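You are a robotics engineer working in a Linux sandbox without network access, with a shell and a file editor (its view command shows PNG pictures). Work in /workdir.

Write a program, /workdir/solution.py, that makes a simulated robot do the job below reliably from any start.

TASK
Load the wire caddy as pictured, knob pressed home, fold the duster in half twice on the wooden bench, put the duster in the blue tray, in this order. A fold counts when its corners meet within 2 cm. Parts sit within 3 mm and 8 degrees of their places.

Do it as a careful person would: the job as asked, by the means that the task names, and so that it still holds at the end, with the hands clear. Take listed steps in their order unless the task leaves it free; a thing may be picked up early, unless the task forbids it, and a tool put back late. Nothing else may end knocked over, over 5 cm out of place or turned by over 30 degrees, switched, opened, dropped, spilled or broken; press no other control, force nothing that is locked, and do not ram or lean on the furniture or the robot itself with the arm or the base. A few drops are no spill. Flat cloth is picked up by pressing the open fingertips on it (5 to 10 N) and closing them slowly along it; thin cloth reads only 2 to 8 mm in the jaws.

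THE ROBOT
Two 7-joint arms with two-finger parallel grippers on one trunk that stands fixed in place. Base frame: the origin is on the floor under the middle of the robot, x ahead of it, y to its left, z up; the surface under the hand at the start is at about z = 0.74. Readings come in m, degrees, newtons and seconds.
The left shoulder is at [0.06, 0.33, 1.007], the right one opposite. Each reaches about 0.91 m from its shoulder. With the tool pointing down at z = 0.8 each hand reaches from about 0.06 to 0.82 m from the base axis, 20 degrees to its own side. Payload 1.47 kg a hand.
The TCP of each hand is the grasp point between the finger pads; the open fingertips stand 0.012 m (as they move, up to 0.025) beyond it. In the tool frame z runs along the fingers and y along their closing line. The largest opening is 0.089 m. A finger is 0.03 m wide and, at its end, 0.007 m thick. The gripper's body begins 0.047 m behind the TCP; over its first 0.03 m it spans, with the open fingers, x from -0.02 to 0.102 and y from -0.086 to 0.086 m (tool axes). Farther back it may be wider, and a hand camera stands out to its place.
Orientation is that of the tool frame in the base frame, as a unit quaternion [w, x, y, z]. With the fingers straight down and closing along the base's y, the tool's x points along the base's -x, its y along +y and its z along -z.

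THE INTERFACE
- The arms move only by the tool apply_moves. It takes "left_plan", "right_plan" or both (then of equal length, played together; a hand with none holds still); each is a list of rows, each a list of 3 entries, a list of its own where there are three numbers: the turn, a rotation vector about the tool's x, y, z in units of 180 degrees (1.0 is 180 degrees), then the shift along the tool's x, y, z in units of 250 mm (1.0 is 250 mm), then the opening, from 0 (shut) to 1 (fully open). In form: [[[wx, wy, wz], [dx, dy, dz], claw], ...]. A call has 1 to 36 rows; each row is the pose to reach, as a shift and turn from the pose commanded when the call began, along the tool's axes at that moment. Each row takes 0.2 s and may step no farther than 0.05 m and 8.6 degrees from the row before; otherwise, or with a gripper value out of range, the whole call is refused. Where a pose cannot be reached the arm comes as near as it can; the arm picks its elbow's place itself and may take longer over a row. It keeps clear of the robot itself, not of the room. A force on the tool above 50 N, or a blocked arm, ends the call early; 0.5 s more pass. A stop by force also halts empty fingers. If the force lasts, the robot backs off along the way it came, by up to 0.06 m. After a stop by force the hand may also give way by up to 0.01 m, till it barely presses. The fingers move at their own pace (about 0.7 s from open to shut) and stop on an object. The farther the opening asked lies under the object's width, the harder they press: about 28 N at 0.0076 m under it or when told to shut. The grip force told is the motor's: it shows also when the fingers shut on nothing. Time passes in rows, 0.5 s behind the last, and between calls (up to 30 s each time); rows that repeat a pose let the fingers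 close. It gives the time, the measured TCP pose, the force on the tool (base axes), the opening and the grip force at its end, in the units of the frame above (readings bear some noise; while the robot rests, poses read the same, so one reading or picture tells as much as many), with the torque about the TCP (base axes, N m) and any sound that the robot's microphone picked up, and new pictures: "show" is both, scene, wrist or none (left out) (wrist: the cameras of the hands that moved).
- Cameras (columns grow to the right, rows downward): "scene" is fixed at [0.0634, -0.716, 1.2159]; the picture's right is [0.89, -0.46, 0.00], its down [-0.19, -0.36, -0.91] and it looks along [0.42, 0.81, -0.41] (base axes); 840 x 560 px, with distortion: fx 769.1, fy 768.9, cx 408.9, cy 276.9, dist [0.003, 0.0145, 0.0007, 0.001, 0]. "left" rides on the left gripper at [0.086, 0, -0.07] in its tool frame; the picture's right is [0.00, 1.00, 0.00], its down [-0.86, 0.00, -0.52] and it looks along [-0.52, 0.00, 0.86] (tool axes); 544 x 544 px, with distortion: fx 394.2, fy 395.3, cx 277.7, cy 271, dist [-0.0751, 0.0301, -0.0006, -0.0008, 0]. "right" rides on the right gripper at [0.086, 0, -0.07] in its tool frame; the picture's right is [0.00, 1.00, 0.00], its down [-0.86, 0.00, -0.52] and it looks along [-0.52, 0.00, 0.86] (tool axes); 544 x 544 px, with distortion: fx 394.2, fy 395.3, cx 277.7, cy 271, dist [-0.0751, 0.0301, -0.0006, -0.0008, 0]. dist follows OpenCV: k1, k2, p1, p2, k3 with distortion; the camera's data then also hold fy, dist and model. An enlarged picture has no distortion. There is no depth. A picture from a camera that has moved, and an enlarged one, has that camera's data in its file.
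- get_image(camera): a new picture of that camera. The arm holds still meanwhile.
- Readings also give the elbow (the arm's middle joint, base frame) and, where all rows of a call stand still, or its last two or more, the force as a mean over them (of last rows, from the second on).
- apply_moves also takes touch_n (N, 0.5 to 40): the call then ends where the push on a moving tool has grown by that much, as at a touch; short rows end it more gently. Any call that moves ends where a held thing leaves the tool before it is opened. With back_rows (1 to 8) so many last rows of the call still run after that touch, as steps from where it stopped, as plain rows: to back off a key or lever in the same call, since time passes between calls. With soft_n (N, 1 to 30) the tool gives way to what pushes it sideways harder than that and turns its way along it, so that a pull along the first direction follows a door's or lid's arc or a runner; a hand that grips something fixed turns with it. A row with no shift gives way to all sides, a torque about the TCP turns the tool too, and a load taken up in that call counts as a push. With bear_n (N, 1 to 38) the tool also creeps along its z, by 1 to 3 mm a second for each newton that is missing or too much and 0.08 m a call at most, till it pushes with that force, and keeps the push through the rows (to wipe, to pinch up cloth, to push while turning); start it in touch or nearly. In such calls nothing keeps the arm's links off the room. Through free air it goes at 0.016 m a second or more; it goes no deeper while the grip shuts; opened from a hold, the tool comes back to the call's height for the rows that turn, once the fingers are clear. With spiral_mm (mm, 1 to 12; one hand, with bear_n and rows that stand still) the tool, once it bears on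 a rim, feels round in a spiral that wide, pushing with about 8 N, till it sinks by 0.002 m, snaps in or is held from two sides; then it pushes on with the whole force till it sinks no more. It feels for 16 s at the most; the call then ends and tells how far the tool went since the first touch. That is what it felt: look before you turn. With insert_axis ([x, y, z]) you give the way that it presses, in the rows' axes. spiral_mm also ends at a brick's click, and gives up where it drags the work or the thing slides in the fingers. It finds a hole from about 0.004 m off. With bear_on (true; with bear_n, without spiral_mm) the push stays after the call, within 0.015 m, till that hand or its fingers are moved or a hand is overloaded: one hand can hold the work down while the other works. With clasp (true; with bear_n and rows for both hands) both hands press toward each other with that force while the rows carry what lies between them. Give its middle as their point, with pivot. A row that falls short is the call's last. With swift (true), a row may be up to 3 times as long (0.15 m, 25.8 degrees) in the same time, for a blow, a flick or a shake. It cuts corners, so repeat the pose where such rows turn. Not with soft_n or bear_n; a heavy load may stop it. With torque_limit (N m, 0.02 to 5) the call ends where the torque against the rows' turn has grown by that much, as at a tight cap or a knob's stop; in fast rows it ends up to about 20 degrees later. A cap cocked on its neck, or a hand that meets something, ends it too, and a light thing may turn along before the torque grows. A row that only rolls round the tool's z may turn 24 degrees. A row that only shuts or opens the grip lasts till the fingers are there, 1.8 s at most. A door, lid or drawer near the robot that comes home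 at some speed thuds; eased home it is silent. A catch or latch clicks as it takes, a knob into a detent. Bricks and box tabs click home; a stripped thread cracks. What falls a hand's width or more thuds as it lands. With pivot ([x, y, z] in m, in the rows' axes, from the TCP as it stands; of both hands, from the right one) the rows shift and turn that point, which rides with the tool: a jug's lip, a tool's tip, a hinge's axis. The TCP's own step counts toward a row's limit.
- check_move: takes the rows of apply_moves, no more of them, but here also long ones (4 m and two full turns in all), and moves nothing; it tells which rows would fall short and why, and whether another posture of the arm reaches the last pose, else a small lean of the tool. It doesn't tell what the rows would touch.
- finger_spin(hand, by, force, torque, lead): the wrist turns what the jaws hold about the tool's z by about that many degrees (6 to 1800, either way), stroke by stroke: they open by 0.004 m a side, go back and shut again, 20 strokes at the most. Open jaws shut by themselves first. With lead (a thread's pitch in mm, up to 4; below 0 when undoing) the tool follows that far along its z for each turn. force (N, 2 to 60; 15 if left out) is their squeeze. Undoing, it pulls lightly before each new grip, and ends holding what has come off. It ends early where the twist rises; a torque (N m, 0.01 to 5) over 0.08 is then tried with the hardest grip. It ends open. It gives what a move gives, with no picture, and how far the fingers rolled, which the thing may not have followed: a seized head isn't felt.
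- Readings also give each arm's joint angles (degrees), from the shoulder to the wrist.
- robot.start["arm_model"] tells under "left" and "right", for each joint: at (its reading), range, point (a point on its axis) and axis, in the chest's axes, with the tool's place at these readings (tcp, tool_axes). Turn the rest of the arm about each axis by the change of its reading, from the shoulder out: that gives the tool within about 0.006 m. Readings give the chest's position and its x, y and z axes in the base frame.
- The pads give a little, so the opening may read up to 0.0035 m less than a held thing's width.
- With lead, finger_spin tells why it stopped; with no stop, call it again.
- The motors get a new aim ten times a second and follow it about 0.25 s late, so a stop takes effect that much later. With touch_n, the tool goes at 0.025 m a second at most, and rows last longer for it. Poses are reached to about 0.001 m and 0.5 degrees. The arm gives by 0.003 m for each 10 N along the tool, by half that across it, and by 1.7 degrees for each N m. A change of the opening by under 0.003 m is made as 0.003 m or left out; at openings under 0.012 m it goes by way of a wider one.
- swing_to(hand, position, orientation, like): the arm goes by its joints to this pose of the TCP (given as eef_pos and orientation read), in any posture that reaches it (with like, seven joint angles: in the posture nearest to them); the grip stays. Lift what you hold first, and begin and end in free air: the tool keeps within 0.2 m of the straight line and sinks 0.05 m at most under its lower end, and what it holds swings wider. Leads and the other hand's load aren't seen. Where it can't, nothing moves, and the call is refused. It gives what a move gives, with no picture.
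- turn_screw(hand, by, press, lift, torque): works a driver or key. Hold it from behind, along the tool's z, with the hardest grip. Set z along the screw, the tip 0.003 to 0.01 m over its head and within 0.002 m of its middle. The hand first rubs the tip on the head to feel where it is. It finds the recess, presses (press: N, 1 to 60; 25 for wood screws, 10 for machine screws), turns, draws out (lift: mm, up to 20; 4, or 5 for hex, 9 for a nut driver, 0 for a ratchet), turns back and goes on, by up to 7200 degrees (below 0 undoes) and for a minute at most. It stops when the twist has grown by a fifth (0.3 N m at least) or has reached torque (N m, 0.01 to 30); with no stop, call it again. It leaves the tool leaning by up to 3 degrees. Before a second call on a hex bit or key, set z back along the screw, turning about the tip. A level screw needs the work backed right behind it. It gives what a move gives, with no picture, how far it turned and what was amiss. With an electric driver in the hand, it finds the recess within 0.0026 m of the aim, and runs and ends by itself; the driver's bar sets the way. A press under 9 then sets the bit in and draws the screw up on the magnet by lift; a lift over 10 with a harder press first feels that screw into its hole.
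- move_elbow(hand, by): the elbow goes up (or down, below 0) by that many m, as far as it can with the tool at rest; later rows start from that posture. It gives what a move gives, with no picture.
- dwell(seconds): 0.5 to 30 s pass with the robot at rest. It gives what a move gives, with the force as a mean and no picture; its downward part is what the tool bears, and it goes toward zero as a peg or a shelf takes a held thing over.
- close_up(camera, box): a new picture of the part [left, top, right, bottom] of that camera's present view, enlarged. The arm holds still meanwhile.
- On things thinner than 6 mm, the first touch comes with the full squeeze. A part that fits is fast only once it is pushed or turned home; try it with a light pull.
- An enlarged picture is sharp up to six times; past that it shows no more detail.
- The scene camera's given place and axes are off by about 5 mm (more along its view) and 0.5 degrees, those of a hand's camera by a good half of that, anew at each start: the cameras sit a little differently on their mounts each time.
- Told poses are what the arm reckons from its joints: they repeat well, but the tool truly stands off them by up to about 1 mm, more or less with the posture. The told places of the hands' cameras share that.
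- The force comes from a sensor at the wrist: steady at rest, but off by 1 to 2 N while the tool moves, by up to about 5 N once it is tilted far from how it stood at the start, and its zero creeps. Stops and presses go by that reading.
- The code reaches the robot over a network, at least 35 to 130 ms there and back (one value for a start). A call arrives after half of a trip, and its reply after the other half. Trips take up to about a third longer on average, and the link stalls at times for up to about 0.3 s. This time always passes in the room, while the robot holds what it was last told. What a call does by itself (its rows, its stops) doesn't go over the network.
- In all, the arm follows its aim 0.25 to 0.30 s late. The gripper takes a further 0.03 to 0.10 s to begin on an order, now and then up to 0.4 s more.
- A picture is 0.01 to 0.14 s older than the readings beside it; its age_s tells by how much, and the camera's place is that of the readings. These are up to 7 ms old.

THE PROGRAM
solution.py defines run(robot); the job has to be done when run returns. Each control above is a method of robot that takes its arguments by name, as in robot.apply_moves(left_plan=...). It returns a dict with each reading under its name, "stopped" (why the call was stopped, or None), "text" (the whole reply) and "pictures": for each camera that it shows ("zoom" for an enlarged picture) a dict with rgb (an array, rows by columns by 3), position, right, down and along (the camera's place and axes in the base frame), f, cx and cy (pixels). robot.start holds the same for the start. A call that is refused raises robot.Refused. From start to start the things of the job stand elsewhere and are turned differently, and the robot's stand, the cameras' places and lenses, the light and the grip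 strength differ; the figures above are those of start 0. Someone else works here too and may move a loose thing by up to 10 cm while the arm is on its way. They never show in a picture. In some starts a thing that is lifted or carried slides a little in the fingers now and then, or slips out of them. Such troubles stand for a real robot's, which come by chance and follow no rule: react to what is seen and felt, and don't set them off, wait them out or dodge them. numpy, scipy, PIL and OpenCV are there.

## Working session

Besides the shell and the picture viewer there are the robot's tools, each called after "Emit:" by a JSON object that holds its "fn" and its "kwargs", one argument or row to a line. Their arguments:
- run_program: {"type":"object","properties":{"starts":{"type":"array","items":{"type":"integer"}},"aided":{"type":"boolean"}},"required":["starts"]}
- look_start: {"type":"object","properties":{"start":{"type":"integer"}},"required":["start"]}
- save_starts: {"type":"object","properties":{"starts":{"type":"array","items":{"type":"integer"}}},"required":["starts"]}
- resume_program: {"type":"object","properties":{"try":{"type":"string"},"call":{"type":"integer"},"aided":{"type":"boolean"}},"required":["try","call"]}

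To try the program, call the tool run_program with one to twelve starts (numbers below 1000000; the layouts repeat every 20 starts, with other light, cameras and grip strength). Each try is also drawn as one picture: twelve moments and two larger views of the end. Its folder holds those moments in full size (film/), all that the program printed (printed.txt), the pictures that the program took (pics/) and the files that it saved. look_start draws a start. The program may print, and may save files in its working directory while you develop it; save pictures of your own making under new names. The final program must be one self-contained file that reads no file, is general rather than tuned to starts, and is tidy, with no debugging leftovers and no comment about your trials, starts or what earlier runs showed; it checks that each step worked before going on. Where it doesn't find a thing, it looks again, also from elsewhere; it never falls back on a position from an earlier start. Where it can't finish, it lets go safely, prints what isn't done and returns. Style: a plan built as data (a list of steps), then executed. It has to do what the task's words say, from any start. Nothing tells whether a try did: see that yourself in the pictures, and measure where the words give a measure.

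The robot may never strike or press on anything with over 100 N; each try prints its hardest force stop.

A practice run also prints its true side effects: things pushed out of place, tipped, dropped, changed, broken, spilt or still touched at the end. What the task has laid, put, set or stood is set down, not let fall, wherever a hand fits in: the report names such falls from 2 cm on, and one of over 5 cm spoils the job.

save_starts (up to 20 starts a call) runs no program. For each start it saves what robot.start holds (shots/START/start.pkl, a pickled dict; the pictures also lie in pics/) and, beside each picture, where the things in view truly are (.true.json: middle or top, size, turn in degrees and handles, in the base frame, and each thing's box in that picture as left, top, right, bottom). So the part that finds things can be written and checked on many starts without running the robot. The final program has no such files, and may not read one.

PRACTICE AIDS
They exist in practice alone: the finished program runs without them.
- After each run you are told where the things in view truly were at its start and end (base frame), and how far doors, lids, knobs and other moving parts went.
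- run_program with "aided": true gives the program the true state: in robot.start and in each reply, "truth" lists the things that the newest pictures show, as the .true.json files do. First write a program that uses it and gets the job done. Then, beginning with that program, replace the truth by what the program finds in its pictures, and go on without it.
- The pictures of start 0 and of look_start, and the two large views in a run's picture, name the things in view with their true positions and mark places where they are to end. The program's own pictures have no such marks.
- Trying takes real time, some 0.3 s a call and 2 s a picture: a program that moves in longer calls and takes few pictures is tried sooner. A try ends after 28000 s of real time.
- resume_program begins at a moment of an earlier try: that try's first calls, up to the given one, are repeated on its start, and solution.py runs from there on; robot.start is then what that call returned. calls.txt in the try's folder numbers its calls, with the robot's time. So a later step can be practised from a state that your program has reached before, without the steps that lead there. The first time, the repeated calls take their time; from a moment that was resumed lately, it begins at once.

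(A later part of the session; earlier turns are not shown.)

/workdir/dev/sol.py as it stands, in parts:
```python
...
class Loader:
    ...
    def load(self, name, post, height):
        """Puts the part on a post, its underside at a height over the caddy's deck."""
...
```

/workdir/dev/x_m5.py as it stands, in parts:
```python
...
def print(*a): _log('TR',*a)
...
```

Emit:
{"fn": "run_program", "kwargs": {
  "starts": [334,335,337,341,346,342],
  "aided": true
}}

```text
start 334: the program ran to its end; ended at 257 s after 127 calls; force stops 0; side effects: none; picture: runs/046_start334/film.png
truly, at the start (base frame, m): wire reel middle [0.458, 0.429, 0.763], turned -90.0 degrees; wire reel middle [0.458, 0.261, 0.763], turned -90.0 degrees; wire reel middle [0.524, 0.225, 0.763], turned 174.0 degrees; wire reel middle [0.458, 0.345, 0.763], turned -90.0 degrees; wire reel middle [0.36, 0.247, 0.763], turned -124.0 degrees; wire reel middle [0.379, 0.396, 0.763], turned 151.0 degrees; top bar middle [0.519, 0.367, 0.758], turned -90.0 degrees; knob middle [0.472, 0.505, 0.75], turned 12.0 degrees; duster middle [0.51, 0.051, 0.758], its own corners [[0.45, 0.065, 0.743], [0.492, -0.017, 0.743], [0.603, -0.031, 0.743], [0.531, 0.2, 0.746]], 44% lying open; wooden bench top [0.695, 0.065, 0.74], turned -90.0 degrees; wire caddy leaflet middle [0.763, 0.07, 0.873], turned -90.0 degrees; wire caddy board middle [0.49, 0.345, 0.748], turned -90.0 degrees; blue tray middle [0.422, -0.309, 0.752], turned -90.0 degrees; wire caddy middle [0.595, 0.345, 0.793], turned -90.0 degrees
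truly, at the end (base frame, m): wire reel middle [0.595, 0.411, 0.775], turned -98.0 degrees; wire reel middle [0.458, 0.261, 0.763], turned -90.0 degrees; wire reel middle [0.524, 0.225, 0.763], turned 175.0 degrees; wire reel middle [0.458, 0.345, 0.763], turned -90.0 degrees; wire reel middle [0.36, 0.247, 0.763], turned -123.0 degrees; wire reel middle [0.379, 0.396, 0.763], turned 151.0 degrees; top bar middle [0.519, 0.367, 0.758], turned -90.0 degrees; knob middle [0.595, 0.346, 0.835], turned 16.0 degrees; duster middle [0.51, 0.051, 0.758], its own corners [[0.45, 0.065, 0.743], [0.492, -0.017, 0.743], [0.603, -0.031, 0.743], [0.531, 0.2, 0.746]], 44% lying open; wooden bench top [0.695, 0.065, 0.74], turned -90.0 degrees; blue tray top [0.422, -0.309, 0.744], turned -90.0 degrees; wire caddy middle [0.595, 0.346, 0.793], turned -90.0 degrees; wire caddy board middle [0.49, 0.345, 0.748], turned -90.0 degrees; red plug middle [0.611, 0.526, 0.746], turned -179.0 degrees; red plug middle [0.569, 0.526, 0.746], turned -1.0 degrees; black plug middle [0.644, 0.526, 0.746], turned -1.0 degrees
The caddy is loaded, and the duster lies folded in the tray.

start 335: the program ran to its end; ended at 327 s after 157 calls; force stops 0; side effects: none; picture: runs/046_start335/film.png
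truly, at the start (base frame, m): wire reel middle [0.395, 0.406, 0.763], turned -33.0 degrees; wire reel middle [0.437, 0.177, 0.763], turned 165.0 degrees; wire reel middle [0.296, 0.385, 0.763], turned -137.0 degrees; wire reel middle [0.408, 0.295, 0.763], turned -90.0 degrees; wire reel middle [0.279, 0.177, 0.76], turned 52.0 degrees; wire reel middle [0.367, 0.148, 0.759], turned 96.0 degrees; top bar middle [0.47, 0.369, 0.758], turned 81.0 degrees; knob middle [0.352, 0.203, 0.759], turned 69.0 degrees; duster middle [0.46, 0.001, 0.758], its own corners [[0.4, 0.015, 0.743], [0.442, -0.067, 0.743], [0.554, -0.081, 0.743], [0.481, 0.15, 0.746]], 44% lying open; wooden bench top [0.645, 0.015, 0.74], turned -90.0 degrees; blue tray top [0.398, -0.336, 0.744], turned -82.0 degrees; red plug middle [0.519, 0.476, 0.746], turned -1.0 degrees; red plug middle [0.561, 0.476, 0.746], turned -179.0 degrees; red lead middle [0.54, 0.558, 0.743]; black plug middle [0.594, 0.476, 0.746], turned -1.0 degrees; wire caddy board middle [0.44, 0.295, 0.748], turned -90.0 degrees
truly, at the end (base frame, m): wire reel middle [0.546, 0.361, 0.775], turned -157.0 degrees; wire reel middle [0.437, 0.177, 0.763], turned 165.0 degrees; wire reel middle [0.296, 0.385, 0.763], turned -137.0 degrees; wire reel middle [0.408, 0.295, 0.763], turned -90.0 degrees; wire reel middle [0.278, 0.177, 0.759], turned 53.0 degrees; wire reel middle [0.367, 0.148, 0.759], turned 96.0 degrees; top bar middle [0.47, 0.369, 0.758], turned 81.0 degrees; knob middle [0.545, 0.296, 0.835], turned -18.0 degrees; duster middle [0.46, 0.001, 0.758], its own corners [[0.4, 0.015, 0.743], [0.442, -0.067, 0.743], [0.554, -0.081, 0.743], [0.481, 0.15, 0.746]], 44% lying open; wooden bench top [0.645, 0.015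, 0.74], turned -90.0 degrees; blue tray top [0.398, -0.336, 0.744], turned -82.0 degrees; wire caddy middle [0.545, 0.295, 0.793], turned -90.0 degrees; wire caddy board middle [0.44, 0.295, 0.748], turned -90.0 degrees; red plug middle [0.561, 0.476, 0.746], turned -179.0 degrees; red plug middle [0.519, 0.476, 0.746], turned -1.0 degrees; black plug middle [0.594, 0.476, 0.746], turned -1.0 degrees
The caddy is loaded, and the duster lies folded in the tray.

start 337: the program ran to its end; ended at 146 s after 74 calls; force stops 0; side effects: none; picture: runs/046_start337/film.png
truly, at the start (base frame, m): wire reel middle [0.458, 0.479, 0.763], turned -90.0 degrees; wire reel middle [0.458, 0.311, 0.763], turned -90.0 degrees; wire reel middle [0.393, 0.492, 0.763], turned 8.0 degrees; wire reel middle [0.458, 0.395, 0.763], turned -90.0 degrees; wire reel middle [0.362, 0.276, 0.763], turned -57.0 degrees; wire reel middle [0.372, 0.422, 0.763], turned -177.0 degrees; top bar middle [0.519, 0.417, 0.758], turned -90.0 degrees; knob middle [0.41, 0.377, 0.759], turned -175.0 degrees; duster middle [0.51, 0.101, 0.758], its own corners [[0.45, 0.115, 0.743], [0.492, 0.033, 0.743], [0.603, 0.019, 0.743], [0.531, 0.25, 0.746]], 44% lying open; wooden bench top [0.695, 0.115, 0.74], turned -90.0 degrees; blue tray top [0.445, -0.254, 0.744], turned -90.0 degrees; wire caddy board middle [0.49, 0.395, 0.748], turned -90.0 degrees; red plug middle [0.569, 0.576, 0.746], turned -1.0 degrees; wire caddy leaflet middle [0.772, 0.147, 0.873], turned -89.0 degrees; blue tray middle [0.445, -0.254, 0.752], turned -90.0 degrees; wire caddy middle [0.595, 0.395, 0.793], turned -90.0 degrees
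truly, at the end (base frame, m): wire reel middle [0.596, 0.461, 0.775], turned -106.0 degrees; wire reel middle [0.458, 0.311, 0.763], turned -90.0 degrees; wire reel middle [0.393, 0.492, 0.763], turned 8.0 degrees; wire reel middle [0.458, 0.395, 0.763], turned -90.0 degrees; wire reel middle [0.372, 0.422, 0.763], turned -177.0 degrees; top bar middle [0.519, 0.417, 0.758], turned -90.0 degrees; knob middle [0.596, 0.396, 0.835], turned 86.0 degrees; duster middle [0.51, 0.101, 0.758], its own corners [[0.45, 0.115, 0.743], [0.492, 0.033, 0.743], [0.603, 0.019, 0.743], [0.531, 0.25, 0.746]], 44% lying open; wooden bench top [0.695, 0.115, 0.74], turned -90.0 degrees; blue tray top [0.445, -0.254, 0.744], turned -90.0 degrees; wire caddy middle [0.596, 0.396, 0.793], turned -90.0 degrees; wire caddy board middle [0.49, 0.395, 0.748], turned -90.0 degrees; red plug middle [0.611, 0.576, 0.746], turned -179.0 degrees; red plug middle [0.569, 0.576, 0.746], turned -1.0 degrees; black plug middle [0.644, 0.576, 0.746], turned 0.0 degrees; black plug middle [0.681, 0.576, 0.746], turned 176.0 degrees
The caddy is loaded, and the duster lies folded in the tray.

start 341: the program ran to its end; ended at 269 s after 135 calls; force stops 0; side effects: none; picture: runs/046_start341/film.png
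truly, at the start (base frame, m): wire reel middle [0.408, 0.429, 0.763], turned -90.0 degrees; wire reel middle [0.449, 0.491, 0.759], turned -2.0 degrees; wire reel middle [0.279, 0.463, 0.759], turned -16.0 degrees; wire reel middle [0.408, 0.345, 0.763], turned -90.0 degrees; wire reel middle [0.373, 0.247, 0.763], turned 178.0 degrees; wire reel middle [0.299, 0.364, 0.763], turned 95.0 degrees; top bar middle [0.469, 0.367, 0.758], turned -90.0 degrees; knob middle [0.365, 0.489, 0.75], turned 2.0 degrees; duster middle [0.46, 0.051, 0.758], its own corners [[0.4, 0.065, 0.743], [0.442, -0.017, 0.743], [0.553, -0.031, 0.743], [0.481, 0.2, 0.746]], 44% lying open; wooden bench top [0.645, 0.065, 0.74], turned -90.0 degrees; blue tray top [0.398, -0.299, 0.744], turned -88.0 degrees; wire caddy leaflet middle [0.707, 0.031, 0.873], turned -90.0 degrees; red plug middle [0.519, 0.526, 0.746], turned -1.0 degrees; red plug middle [0.561, 0.526, 0.746], turned -179.0 degrees; wire caddy board middle [0.44, 0.345, 0.748], turned -90.0 degrees; red lead middle [0.54, 0.608, 0.743]
truly, at the end (base frame, m): wire reel middle [0.545, 0.411, 0.775], turned -54.0 degrees; wire reel middle [0.449, 0.491, 0.759], turned -2.0 degrees; wire reel middle [0.25, 0.467, 0.752], turned 8.0 degrees; wire reel middle [0.408, 0.345, 0.763], turned -90.0 degrees; wire reel middle [0.373, 0.247, 0.763], turned 178.0 degrees; wire reel middle [0.299, 0.364, 0.763], turned 95.0 degrees; top bar middle [0.469, 0.367, 0.758], turned -90.0 degrees; knob middle [0.546, 0.346, 0.835], turned 108.0 degrees; duster middle [0.46, 0.051, 0.758], its own corners [[0.4, 0.065, 0.743], [0.442, -0.017, 0.743], [0.553, -0.031, 0.743], [0.481, 0.2, 0.746]], 44% lying open; wooden bench top [0.645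, 0.065, 0.74], turned -90.0 degrees; blue tray top [0.398, -0.299, 0.744], turned -88.0 degrees; wire caddy middle [0.546, 0.346, 0.793], turned -90.0 degrees; wire caddy board middle [0.44, 0.345, 0.748], turned -90.0 degrees; red plug middle [0.561, 0.526, 0.746], turned -179.0 degrees; red plug middle [0.519, 0.526, 0.746], turned -1.0 degrees; black plug middle [0.594, 0.526, 0.746], turned -1.0 degrees
The caddy is loaded, and the duster lies folded in the tray.

start 346: the program ran to its end; ended at 354 s after 173 calls; force stops 0; side effects: none; picture: runs/046_start346/film.png
truly, at the start (base frame, m): wire reel middle [0.408, 0.529, 0.763], turned -90.0 degrees; wire reel middle [0.432, 0.345, 0.763], turned -145.0 degrees; wire reel middle [0.343, 0.588, 0.76], turned -42.0 degrees; wire reel middle [0.408, 0.445, 0.763], turned -90.0 degrees; wire reel middle [0.299, 0.357, 0.763], turned 57.0 degrees; wire reel middle [0.317, 0.469, 0.763], turned -100.0 degrees; top bar middle [0.469, 0.467, 0.758], turned -90.0 degrees; knob middle [0.522, 0.316, 0.759], turned 46.0 degrees; duster middle [0.46, 0.151, 0.758], its own corners [[0.4, 0.165, 0.743], [0.442, 0.083, 0.743], [0.553, 0.069, 0.743], [0.481, 0.3, 0.746]], 44% lying open; wooden bench top [0.645, 0.165, 0.74], turned -90.0 degrees; blue tray top [0.383, -0.193, 0.744], turned -92.0 degrees; wire caddy leaflet middle [0.716, 0.169, 0.873], turned -93.0 degrees; wire caddy board middle [0.44, 0.445, 0.748], turned -90.0 degrees; wire caddy middle [0.545, 0.445, 0.793], turned -90.0 degrees; blue tray middle [0.383, -0.193, 0.752], turned -92.0 degrees; red plug middle [0.519, 0.626, 0.746], turned -1.0 degrees
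truly, at the end (base frame, m): wire reel middle [0.545, 0.512, 0.775], turned -90.0 degrees; wire reel middle [0.432, 0.345, 0.763], turned -145.0 degrees; wire reel middle [0.299, 0.357, 0.763], turned 57.0 degrees; top bar middle [0.469, 0.467, 0.758], turned -90.0 degrees; knob middle [0.765, 0.634, 0.75], turned -145.0 degrees; duster middle [0.46, 0.151, 0.758], its own corners [[0.4, 0.165, 0.743], [0.442, 0.083, 0.743], [0.553, 0.069, 0.743], [0.481, 0.3, 0.746]], 44% lying open; wooden bench top [0.645, 0.165, 0.74], turned -90.0 degrees; blue tray top [0.383, -0.193, 0.744], turned -92.0 degrees; yellow plug middle [0.742, 0.625, 0.746], turned 179.0 degrees; yellow plug middle [0.787, 0.626, 0.746], turned 180.0 degrees; blue plug middle [0.711, 0.626, 0.746], turned -179.0 degrees; blue plug middle [0.669, 0.626, 0.746], turned -1.0 degrees; yellow lead middle [0.765, 0.707, 0.743]; blue lead middle [0.69, 0.708, 0.743]; black lead middle [0.615, 0.708, 0.743]; wire caddy middle [0.545, 0.446, 0.793], turned -90.0 degrees
Stopped, because the fingers met something beside the knob. Not done: knob on the middle post.

start 342: the program ran to its end; ended at 300 s after 155 calls; force stops 0; side effects: none; picture: runs/046_start342/film.png
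truly, at the start (base frame, m): wire reel middle [0.493, 0.552, 0.763], turned 86.0 degrees; wire reel middle [0.492, 0.314, 0.763], turned -177.0 degrees; wire reel middle [0.428, 0.529, 0.763], turned -90.0 degrees; wire reel middle [0.508, 0.445, 0.763], turned -90.0 degrees; wire reel middle [0.383, 0.305, 0.76], turned 54.0 degrees; wire reel middle [0.433, 0.409, 0.763], turned 26.0 degrees; top bar middle [0.569, 0.467, 0.758], turned -90.0 degrees; knob middle [0.564, 0.361, 0.759], turned -54.0 degrees; duster middle [0.56, 0.151, 0.758], its own corners [[0.5, 0.165, 0.743], [0.542, 0.083, 0.743], [0.653, 0.069, 0.743], [0.581, 0.3, 0.746]], 44% lying open; wooden bench top [0.745, 0.165, 0.74], turned -90.0 degrees; blue tray top [0.508, -0.216, 0.744], turned -90.0 degrees; wire caddy board middle [0.54, 0.445, 0.748], turned -90.0 degrees; red plug middle [0.619, 0.626, 0.746], turned -1.0 degrees; wire caddy middle [0.645, 0.445, 0.793], turned -90.0 degrees; red plug middle [0.661, 0.626, 0.746], turned -179.0 degrees; red lead middle [0.64, 0.708, 0.743]
truly, at the end (base frame, m): wire reel middle [0.646, 0.511, 0.775], turned 9.0 degrees; wire reel middle [0.492, 0.314, 0.763], turned -177.0 degrees; wire reel middle [0.428, 0.529, 0.763], turned -90.0 degrees; wire reel middle [0.508, 0.445, 0.763], turned -90.0 degrees; wire reel middle [0.383, 0.305, 0.76], turned 54.0 degrees; wire reel middle [0.433, 0.409, 0.763], turned 26.0 degrees; top bar middle [0.568, 0.467, 0.758], turned -90.0 degrees; knob middle [0.646, 0.446, 0.835], turned -74.0 degrees; duster middle [0.56, 0.151, 0.758], its own corners [[0.5, 0.165, 0.743], [0.542, 0.083, 0.743], [0.653, 0.069, 0.743], [0.582, 0.301, 0.746]], 45% lying open; wooden bench top [0.745, 0.165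, 0.74], turned -90.0 degrees; blue tray top [0.508, -0.216, 0.744], turned -90.0 degrees; wire caddy middle [0.645, 0.446, 0.793], turned -90.0 degrees; wire caddy board middle [0.54, 0.445, 0.748], turned -90.0 degrees; red plug middle [0.661, 0.626, 0.746], turned -179.0 degrees; blue plug middle [0.811, 0.626, 0.746], turned -180.0 degrees; red lead middle [0.64, 0.708, 0.743]
The caddy is loaded, and the duster lies folded in the tray.
```

```bash
cd /workdir/dev; cat src/20_view.py; awk 'length>120 {print FILENAME": "FNR": "length}' src/*.py; python3 - <<'E'
import ast,re
s=open('sol.py').read(); t=ast.parse(s)
names=set()
for n in ast.walk(t):
    if isinstance(n,(ast.FunctionDef,ast.ClassDef)): names.add(n.name)
for n in t.body:
    if isinstance(n,ast.Assign):
        for x in ast.walk(n.targets[0]):
            if isinstance(x,ast.Name): names.add(x.id)
print('unused',[n for n in names if len(re.findall(r'\b'+n+r'\b',s))<2])
for f in ast.walk(t):
    if isinstance(f,ast.FunctionDef):
        st={x.id for x in ast.walk(f) if isinstance(x,ast.Name) and isinstance(x.ctx,ast.Store)}|{a.arg for a in f.args.args}
        ld={x.id for x in ast.walk(f) if isinstance(x,ast.Name) and isinstance(x.ctx,ast.Load)}
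        u=st-ld-{'_','self'}
        if u: print(f.name,u)
E
```

```text
# ---------------------------------------------------------------- pictures

BENCH_CHROMA = np.array([0.28, 0.0])


def chroma_of(rgb):
    """Warmth and greenness of each pixel; shade changes neither."""
    r, g, b = np.moveaxis(np.log(rgb + 2.0), -1, 0)
    return np.stack([r - b, g - (r + b) / 2], -1)


def white_balance(rgb):
    """Channel gains that give the bench, the commonest brownish thing in view, its usual colour."""
    pixels = cv2.blur(rgb.astype(np.float32), (5, 5))[::4, ::4].reshape(-1, 3)
    pixels = pixels[(pixels[:, 1] > 50) & (pixels[:, 1] < 150)]
    chroma, centre = chroma_of(pixels), BENCH_CHROMA
    near = np.ones(len(pixels), bool)
    for radius in (0.25, 0.2, 0.12, 0.08, 0.06):
        closer = length(chroma - centre) < radius
        if closer.sum() > 50:
            near, centre = closer, np.median(chroma[closer], 0)
    warm, green = BENCH_CHROMA - centre
    gain = np.exp([warm / 2, green, -warm / 2])
    return (gain * 88 / np.median(pixels[near, 1] * gain[1])).astype(np.float32)


def sample(image, uv):
    flat = np.asarray(uv, np.float32).reshape(-1, uv.shape[-2], 2)
    values = cv2.remap(image, flat[..., 0], flat[..., 1], cv2.INTER_LINEAR, borderValue=0)
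    return values.reshape(uv.shape[:-1] + image.shape[2:])


class View:
    """A hand camera's picture, with the camera's place and the fingers masked out."""

    def __init__(self, picture, tool, mount, width, gain, board=None):
        self.tool, self.camera, self.board = tool, tool * mount, board
        self.focal = np.array([picture["f"], picture["fy"]])
        self.centre = np.array([picture["cx"], picture["cy"]])
        self.distortion = np.array(picture["dist"], float)
        self.rgb = cv2.GaussianBlur(picture["rgb"].astype(np.float32) * gain, (0, 0), 0.7)
        smooth = cv2.GaussianBlur(self.rgb, (0, 0), 1.0)
        self.hue, self.saturation, self.value = cv2.split(cv2.cvtColor(smooth, cv2.COLOR_RGB2HSV))
        self.warmth, self.greenness = np.moveaxis(chroma_of(smooth), -1, 0)
        relative = np.log(smooth + 15)
        across, down = (cv2.Sobel(relative, cv2.CV_32F, *order) / 8 for order in ((1, 0), (0, 1)))
        self.grain = np.dstack([(across ** 2 - down ** 2).sum(2), (2 * across * down).sum(2)])
        self.free = np.zeros(self.hue.shape, np.float32)
        self.free[4:-4, 4:-4] = 1
        if width is not None:
            for low, high in finger_boxes(width):
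                self.hide(tool.out(box_corners(np.subtract(low, 0.0008), np.add(high, 0.0008))))

    def hide(self, points):
        cv2.fillConvexPoly(self.free, cv2.convexHull(np.int32(self.project(points))), 0)

    def project(self, points):
        local = self.camera.into(points)
        xy = np.clip(local[..., :2] / np.maximum(local[..., 2:], 1e-3), -1.5, 1.5)
        x, y, r = xy[..., 0], xy[..., 1], (xy ** 2).sum(-1)
        k1, k2, p1, p2, k3 = self.distortion
        radial = 1 + r * (k1 + r * (k2 + r * k3))
        return self.centre + self.focal * np.stack([x * radial + 2 * p1 * x * y + p2 * (r + 2 * x * x),
                                                    y * radial + 2 * p2 * x * y + p1 * (r + 2 * y * y)], -1)

    def on_plane(self, uv, z):
        """Where the rays through these pixels meet the level plane at height z."""
        flat = ((np.asarray(uv, float) - self.centre) / self.focal).reshape(-1, 1, 2)
        xy = cv2.undistortPoints(flat, np.eye(3), self.distortion).reshape(np.shape(uv))
        rays = np.concatenate([xy, np.ones_like(xy[..., :1])], -1) @ self.camera.axes.T
        return self.camera.at + rays * (z - self.camera.at[2]) / np.minimum(rays[..., 2:], -1e-3)

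    def sees(self, points):
        """Which points are in the picture, and behind neither the fingers nor the board's edge."""
        seen = sample(self.free, self.project(points)) > 0.5
        if self.board is None:
            return seen
        eye, points = self.board.into(self.camera.at), self.board.into(points)
        crossing = eye + (points - eye) * eye[2] / (eye[2] - points[:, 2:])
        return seen & ((points[:, 2] > -0.002) | np.any(abs(crossing[:, :2]) > BOARD_HALF, 1))

    def coloured(self, hue, spread, saturation, value=25):
        return ((abs(wrap(self.hue - hue)) < spread) & (self.saturation > saturation) & (self.value > value))


class Map:
    """A square piece of a level plane as one view shows it; rows run along x, columns along y."""

    def __init__(self, view, middle, half, z, cell):
        self.cell, self.z = cell, z
        self.origin = np.array(middle[:2]) - half
        steps = np.arange(0, 2 * half, cell)
        self.points = np.stack(np.broadcast_arrays(self.origin[0] + steps[:, None], self.origin[1] + steps, z), -1)
        self.uv = view.project(self.points)
        self.seen = sample(view.free, self.uv) > 0.5

    def of(self, image):
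        return sample(image.astype(np.float32), self.uv) * self.seen

    def disc(self, radius):
        size = 2 * int(round(radius / self.cell)) + 1
        return cv2.getStructuringElement(cv2.MORPH_ELLIPSE, (size, size))

    def patches(self, mask, thinnest=0.0, gaps=0.0):
        """The outlines of the mask's connected patches, as xy points, the largest first."""
        mask = cv2.morphologyEx(np.uint8(mask), cv2.MORPH_CLOSE, self.disc(gaps / 2))
        mask = cv2.morphologyEx(mask, cv2.MORPH_OPEN, self.disc(thinnest / 2))
        found = cv2.findContours(mask, cv2.RETR_EXTERNAL, cv2.CHAIN_APPROX_NONE)[0]
        return [self.origin + outline[:, 0, ::-1] * self.cell
                for outline in sorted(found, key=cv2.contourArea, reverse=True) if len(outline) > 8]


def area_of(outline):
    return cv2.contourArea(np.float32(outline))


def rectangle_of(outline):
    """Middle, heading of the long side, and (long, short) size of the smallest rectangle round xy points."""
    middle, size, angle = cv2.minAreaRect(np.float32(outline * 1000))
    return np.array(middle) / 1000, angle + 90 * (size[1] > size[0]), np.array(sorted(size)[::-1]) / 1000


# ---------------------------------------------------------------- fitting known shapes to edges
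# A shape is a function of the eye's place in the shape's own frame. It gives the edges that
# show from there, as an array of (point, direction) pairs.

def line_edge(start, end, count):
    start, end = np.array(start, float), np.array(end, float)
    return np.stack([np.linspace(start, end, count), np.tile(unit(end - start), (count, 1))], 1)


def ring_edge(centre, radius, count):
    angles = np.arange(count) * 2 * np.pi / count
    spokes = np.stack([np.cos(angles), np.sin(angles), 0 * angles], 1)
    return np.stack([centre + radius * spokes, np.cross(Z, spokes)], 1)


def hole_edge(centre, radius):
    return ring_edge(centre, radius, 14) * [[1], [-1]]


def rim_edge(z, radius, count, eye, whole):
    """A drum's rim: all of it, or the arc on the eye's side."""
    ring = ring_edge(Z * z, radius, count)
    return ring if whole else ring[ring[:, 0, :2] @ eye[:2] > radius ** 2]


def flank_edges(centre, radius, low, high, count, eye):
    side = unit(np.cross(Z, eye - centre)) * radius
    return [line_edge(centre + side + Z * high, centre + side + Z * low, count),
            line_edge(centre - side + Z * low, centre - side + Z * high, count)]


def face_edges(half, z, counts, margin):
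    (x, y), (nx, ny) = half[:2], counts
    return [line_edge((s * (margin - x), -s * y, z), (s * (x - margin), -s * y, z), nx) for s in (1, -1)] + \
           [line_edge((s * x, s * (margin - y), z), (s * x, s * (y - margin), z), ny) for s in (1, -1)]


def reel_shape(eye):
    edges = []
    for z in (REEL_HEIGHT / 2, -REEL_HEIGHT / 2):
        facing = eye[2] / z > 1
        edges.append(rim_edge(z, REEL_RADIUS, 48 if facing else 36, eye, facing))
        if facing:
            edges.append(hole_edge(Z * z, 0.0045))
    return np.concatenate(edges)


def knob_shape(eye):
    half, bevel = KNOB_HEIGHT / 2, 0.0014
    edges = flank_edges(np.zeros(3), KNOB_RADIUS, 0.002 - half, half - 0.003, 6, eye)
    edges.append(rim_edge(-half, KNOB_RADIUS, 28, eye, eye[2] < -half))
    flat = ring_edge(Z * half, KNOB_RADIUS - bevel, 28)
    if unit(eye)[2] > 0.6:
        edges.append(flat)
    elif eye[2] > half:
        edges += [flat[flat[:, 0, :2] @ eye[:2] < 0], rim_edge(half - bevel, KNOB_RADIUS, 28, eye, False)]
    else:
        edges.append(rim_edge(half - bevel, KNOB_RADIUS, 28, eye, False))
    if unit(eye)[2] < -0.3:
        edges.append(hole_edge(Z * -half, 0.0038))
    return np.concatenate(edges)


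def bar_shape(eye):
    holes = [hole_edge(point((k * POST_PITCH, 0), BAR_HALF[2]), 0.0044) for k in (-1, 0, 1)]
    return np.concatenate(face_edges(BAR_HALF, BAR_HALF[2], (24, 6), 0.003) + holes)


def caddy_shape(eye):
    edges = face_edges(CADDY_HALF, CADDY_DECK, (24, 10), 0.006)
    for post, top in POST_TOPS.items():
        edges += flank_edges(X * post * POST_PITCH, POST_RADIUS, CADDY_DECK + 0.015, top - 0.006, 10, eye)
    return np.concatenate(edges)


def finger_shape(eye):
    """The open fingers' outline, about the camera's nominal place."""
    y = FULL_WIDTH / 2
    edges = np.concatenate([line_edge((0.011, y, 0.01012), (-0.010, y, 0.01012), 12),
                            line_edge((-0.01396, y, 0.007), (-0.01396, y, -0.028), 18),
                            line_edge((0.01339, y + 0.0065, 0.01245), (0.01339, y + 0.0035, 0.01245), 3),
                            line_edge((0.01339, y + 0.0092, 0.0005), (0.01339, y + 0.0092, 0.0105), 6),
                            line_edge((0.01339, y + 0.01019, -0.019), (0.01339, y + 0.01019, -0.006), 7)])
    return np.concatenate([edges, edges * [[1, -1, 1], [-1, 1, -1]]]) - [CAMERA_AT, np.zeros(3)]


def edges_in(view, shape, pose):
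    """A shape's edge points that the view shows: own coordinates, pixels and normals."""
    edges = shape(pose.into(view.camera.at))
    uv = view.project(pose.out(edges[:, 0]))
    along = unit(view.project(pose.out(edges[:, 0] + 1e-4 * edges[:, 1])) - uv)
    seen = view.sees(pose.out(edges[:, 0]))
    return edges[seen, 0], uv[seen], along[seen, ::-1] * [-1, 1], seen.mean()


def edge_match(view, uv, normals):
    """From 0 to 1: how well the picture's edges run through these pixels, square to the normals."""
    doubled = np.stack([normals[:, 0] ** 2 - normals[:, 1] ** 2, 2 * normals[:, 0] * normals[:, 1]], -1)
    grain = sample(view.grain, uv)
    strength = np.sqrt(length(grain))
    aligned = np.maximum((unit(grain) * doubled).sum(-1), 0) ** 4
    return (aligned * strength / (strength + 0.025)).mean(-1)


def rate(view, shape, pose):
    _, uv, normals, share = edges_in(view, shape, pose)
    return edge_match(view, uv, normals) * min(1.0, share / 0.7) if len(uv) > 10 else 0.0


def slide_onto_edges(view, shape, pose, reach):
    """The pose shifted level by up to reach to where the edges match best, with its rating."""
    _, uv, normals, share = edges_in(view, shape, pose)
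    if len(uv) <= 10:
        return 0.0, pose
    pixels = reach * view.focal[0] / length(pose.at - view.camera.at)
    steps = np.arange(-pixels, pixels + 1, 1.5)
    shifts = np.stack(np.meshgrid(steps, steps), -1).reshape(-1, 1, 2)
    match = edge_match(view, uv + shifts, normals)
    best = view.on_plane(view.project(pose.at) + shifts[match.argmax(), 0], pose.at[2])
    return match.max() * min(1.0, share / 0.7), Pose(best, pose.axes)


def edge_offsets(view, uv, normals, reach):
    """How far along each normal the strongest edge lies, and how much it can be trusted."""
    steps = np.arange(-reach, reach + 0.01, 0.25)
    line = uv[:, None] + normals[:, None] * steps[:, None]
    ahead, behind = (sample(view.rgb, line + side * normals[:, None]) for side in (0.75, -0.75))
    slope = length(ahead - behind) * (sample(view.free, line) > 0.9)
    peak = (slope * (1 - 0.4 * (steps / reach) ** 2)).argmax(1)
    top = slope[np.arange(len(uv)), peak]
    weight = np.maximum(slope - 0.6 * top[:, None], 0) * (abs(steps - steps[peak, None]) < 1.6)
    return (weight * steps).sum(1) / (weight.sum(1) + 1e-9), top ** 2 / (top ** 2 + 25)


def fit_shape(views, shape, pose, shift_sigma, turn_sigma, frame=np.eye(3), reaches=(5, 4, 3, 2.5, 2.5)):
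    """The pose that lays the shape on the views' edges, held to the given one by sigmas along the frame's axes."""
    sigma = np.r_[shift_sigma, turn_sigma, 0.4]

    def changed(state):
        change = state * sigma
        return Pose(pose.at + frame @ change[:3], turn(frame @ change[3:6]) @ pose.axes)

    state = np.zeros(7)
    for reach in reaches:
        now, slopes, offsets, trusts = changed(state), [], [], []
        for view in views:
            own, uv, normals, _ = edges_in(view, shape, now)
            if len(uv) < 5:
                continue
            offset, trust = edge_offsets(view, uv, normals, reach)
            columns = [((view.project(changed(state + 0.01 * step).out(own)) - uv) * normals).sum(1) / 0.01
                       for step in np.eye(7)[:6]]
            slopes.append(np.stack(columns + [np.full(len(uv), sigma[6])], 1))
            offsets.append(offset - state[6] * sigma[6])
            trusts.append(trust)
        if not slopes:
            break
        slope, offset, trust = map(np.concatenate, (slopes, offsets, trusts))
        step = np.zeros(7)
        for scale in (reach / 2, reach / 4, 0.6):
            weighted = slope.T * trust / (1 + ((offset - slope @ step) / scale) ** 2) / 0.8 ** 2
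            step = np.linalg.solve(weighted @ slope + np.eye(7), weighted @ offset - state)
        state = state + step
    return changed(state)


def find_mount(pictures):
    """The camera's true place on the gripper, from how it shows the open fingers."""
    nominal = Pose(CAMERA_AT, CAMERA_AXES)
    brightest = np.max([picture["rgb"].max(2) for picture in pictures], 0)
    view = View(dict(pictures[0], rgb=np.dstack([brightest] * 3)), Pose(np.zeros(3)), nominal, None, 1.0)
    shifts = np.stack(np.meshgrid(*[np.arange(-36, 37, 2.0)] * 2), -1).reshape(-1, 1, 2)
    best, seed = -1, None
    for depth in np.arange(-0.009, 0.0091, 0.0015):
        pose = Pose(CAMERA_AT + CAMERA_AXES[:, 2] * depth)
        _, uv, normals, _ = edges_in(view, finger_shape, pose)
        outside, inside = (sample(view.value, uv + shifts + side * normals) for side in (2.5, -2.5))
        contrast = np.clip((outside - inside) / (inside + 10), 0, 0.6).mean(1)
        if contrast.max() > best:
            distance = nominal.into(pose.out(finger_shape(None)[:, 0]))[:, 2].mean()
            best = contrast.max()
            seed = pose.moved(CAMERA_AXES[:, :2] @ (shifts[contrast.argmax(), 0] * distance / view.focal))
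    fingers = fit_shape([view], finger_shape, seed, [0.003] * 3, [0.15] * 3)
    return Pose(CAMERA_AT) * fingers.inverse() * nominal


src/30_find.py: 20: 121
src/50_caddy.py: 280: 121
src/50_caddy.py: 282: 121
src/50_caddy.py: 334: 124
src/60_duster.py: 89: 121
src/60_duster.py: 108: 122
src/60_duster.py: 179: 128
src/60_duster.py: 268: 121
src/60_duster.py: 292: 125
src/60_duster.py: 315: 123
src/60_duster.py: 460: 124
src/60_duster.py: 472: 122
unused ['__mul__']
bar_shape {'eye'}
finger_shape {'eye'}
top_up {'view'}
find {'jig'}
```

```bash
cd /workdir; ls shots | head -50 | tr '\n' ' '; python3 - <<'E'
import glob,json,cv2,numpy as np
tiles=[]
for d in sorted(glob.glob('/workdir/shots/*'),key=lambda d:int(d.split('/')[-1]))[:40]:
    for f in glob.glob(d+'/pics/*scene*.true.json'):
        T=json.load(open(f)); T=T if isinstance(T,list) else T.get('things',T)
        L=[t for t in T if 'leaflet' in t['name']]
        if L:
            b=[int(x) for x in L[0]['box']]
            im=cv2.imread(f.replace('.true.json','.png'))[max(b[1],0):b[3],max(b[0],0):b[2]]
            tiles.append(cv2.resize(im,(300,260)))
print(len(tiles))
tiles=tiles[:20]+[np.zeros((260,300,3),np.uint8)]*(20-len(tiles[:20]))
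cv2.imwrite('/workdir/tmp/a.png',np.vstack([np.hstack(tiles[i*5:i*5+5]) for i in range(4)]))
E
```

```text
0 1 10 11 12 13 14 15 16 17 18 19 2 3 4 5 6 7 8 9 12
```

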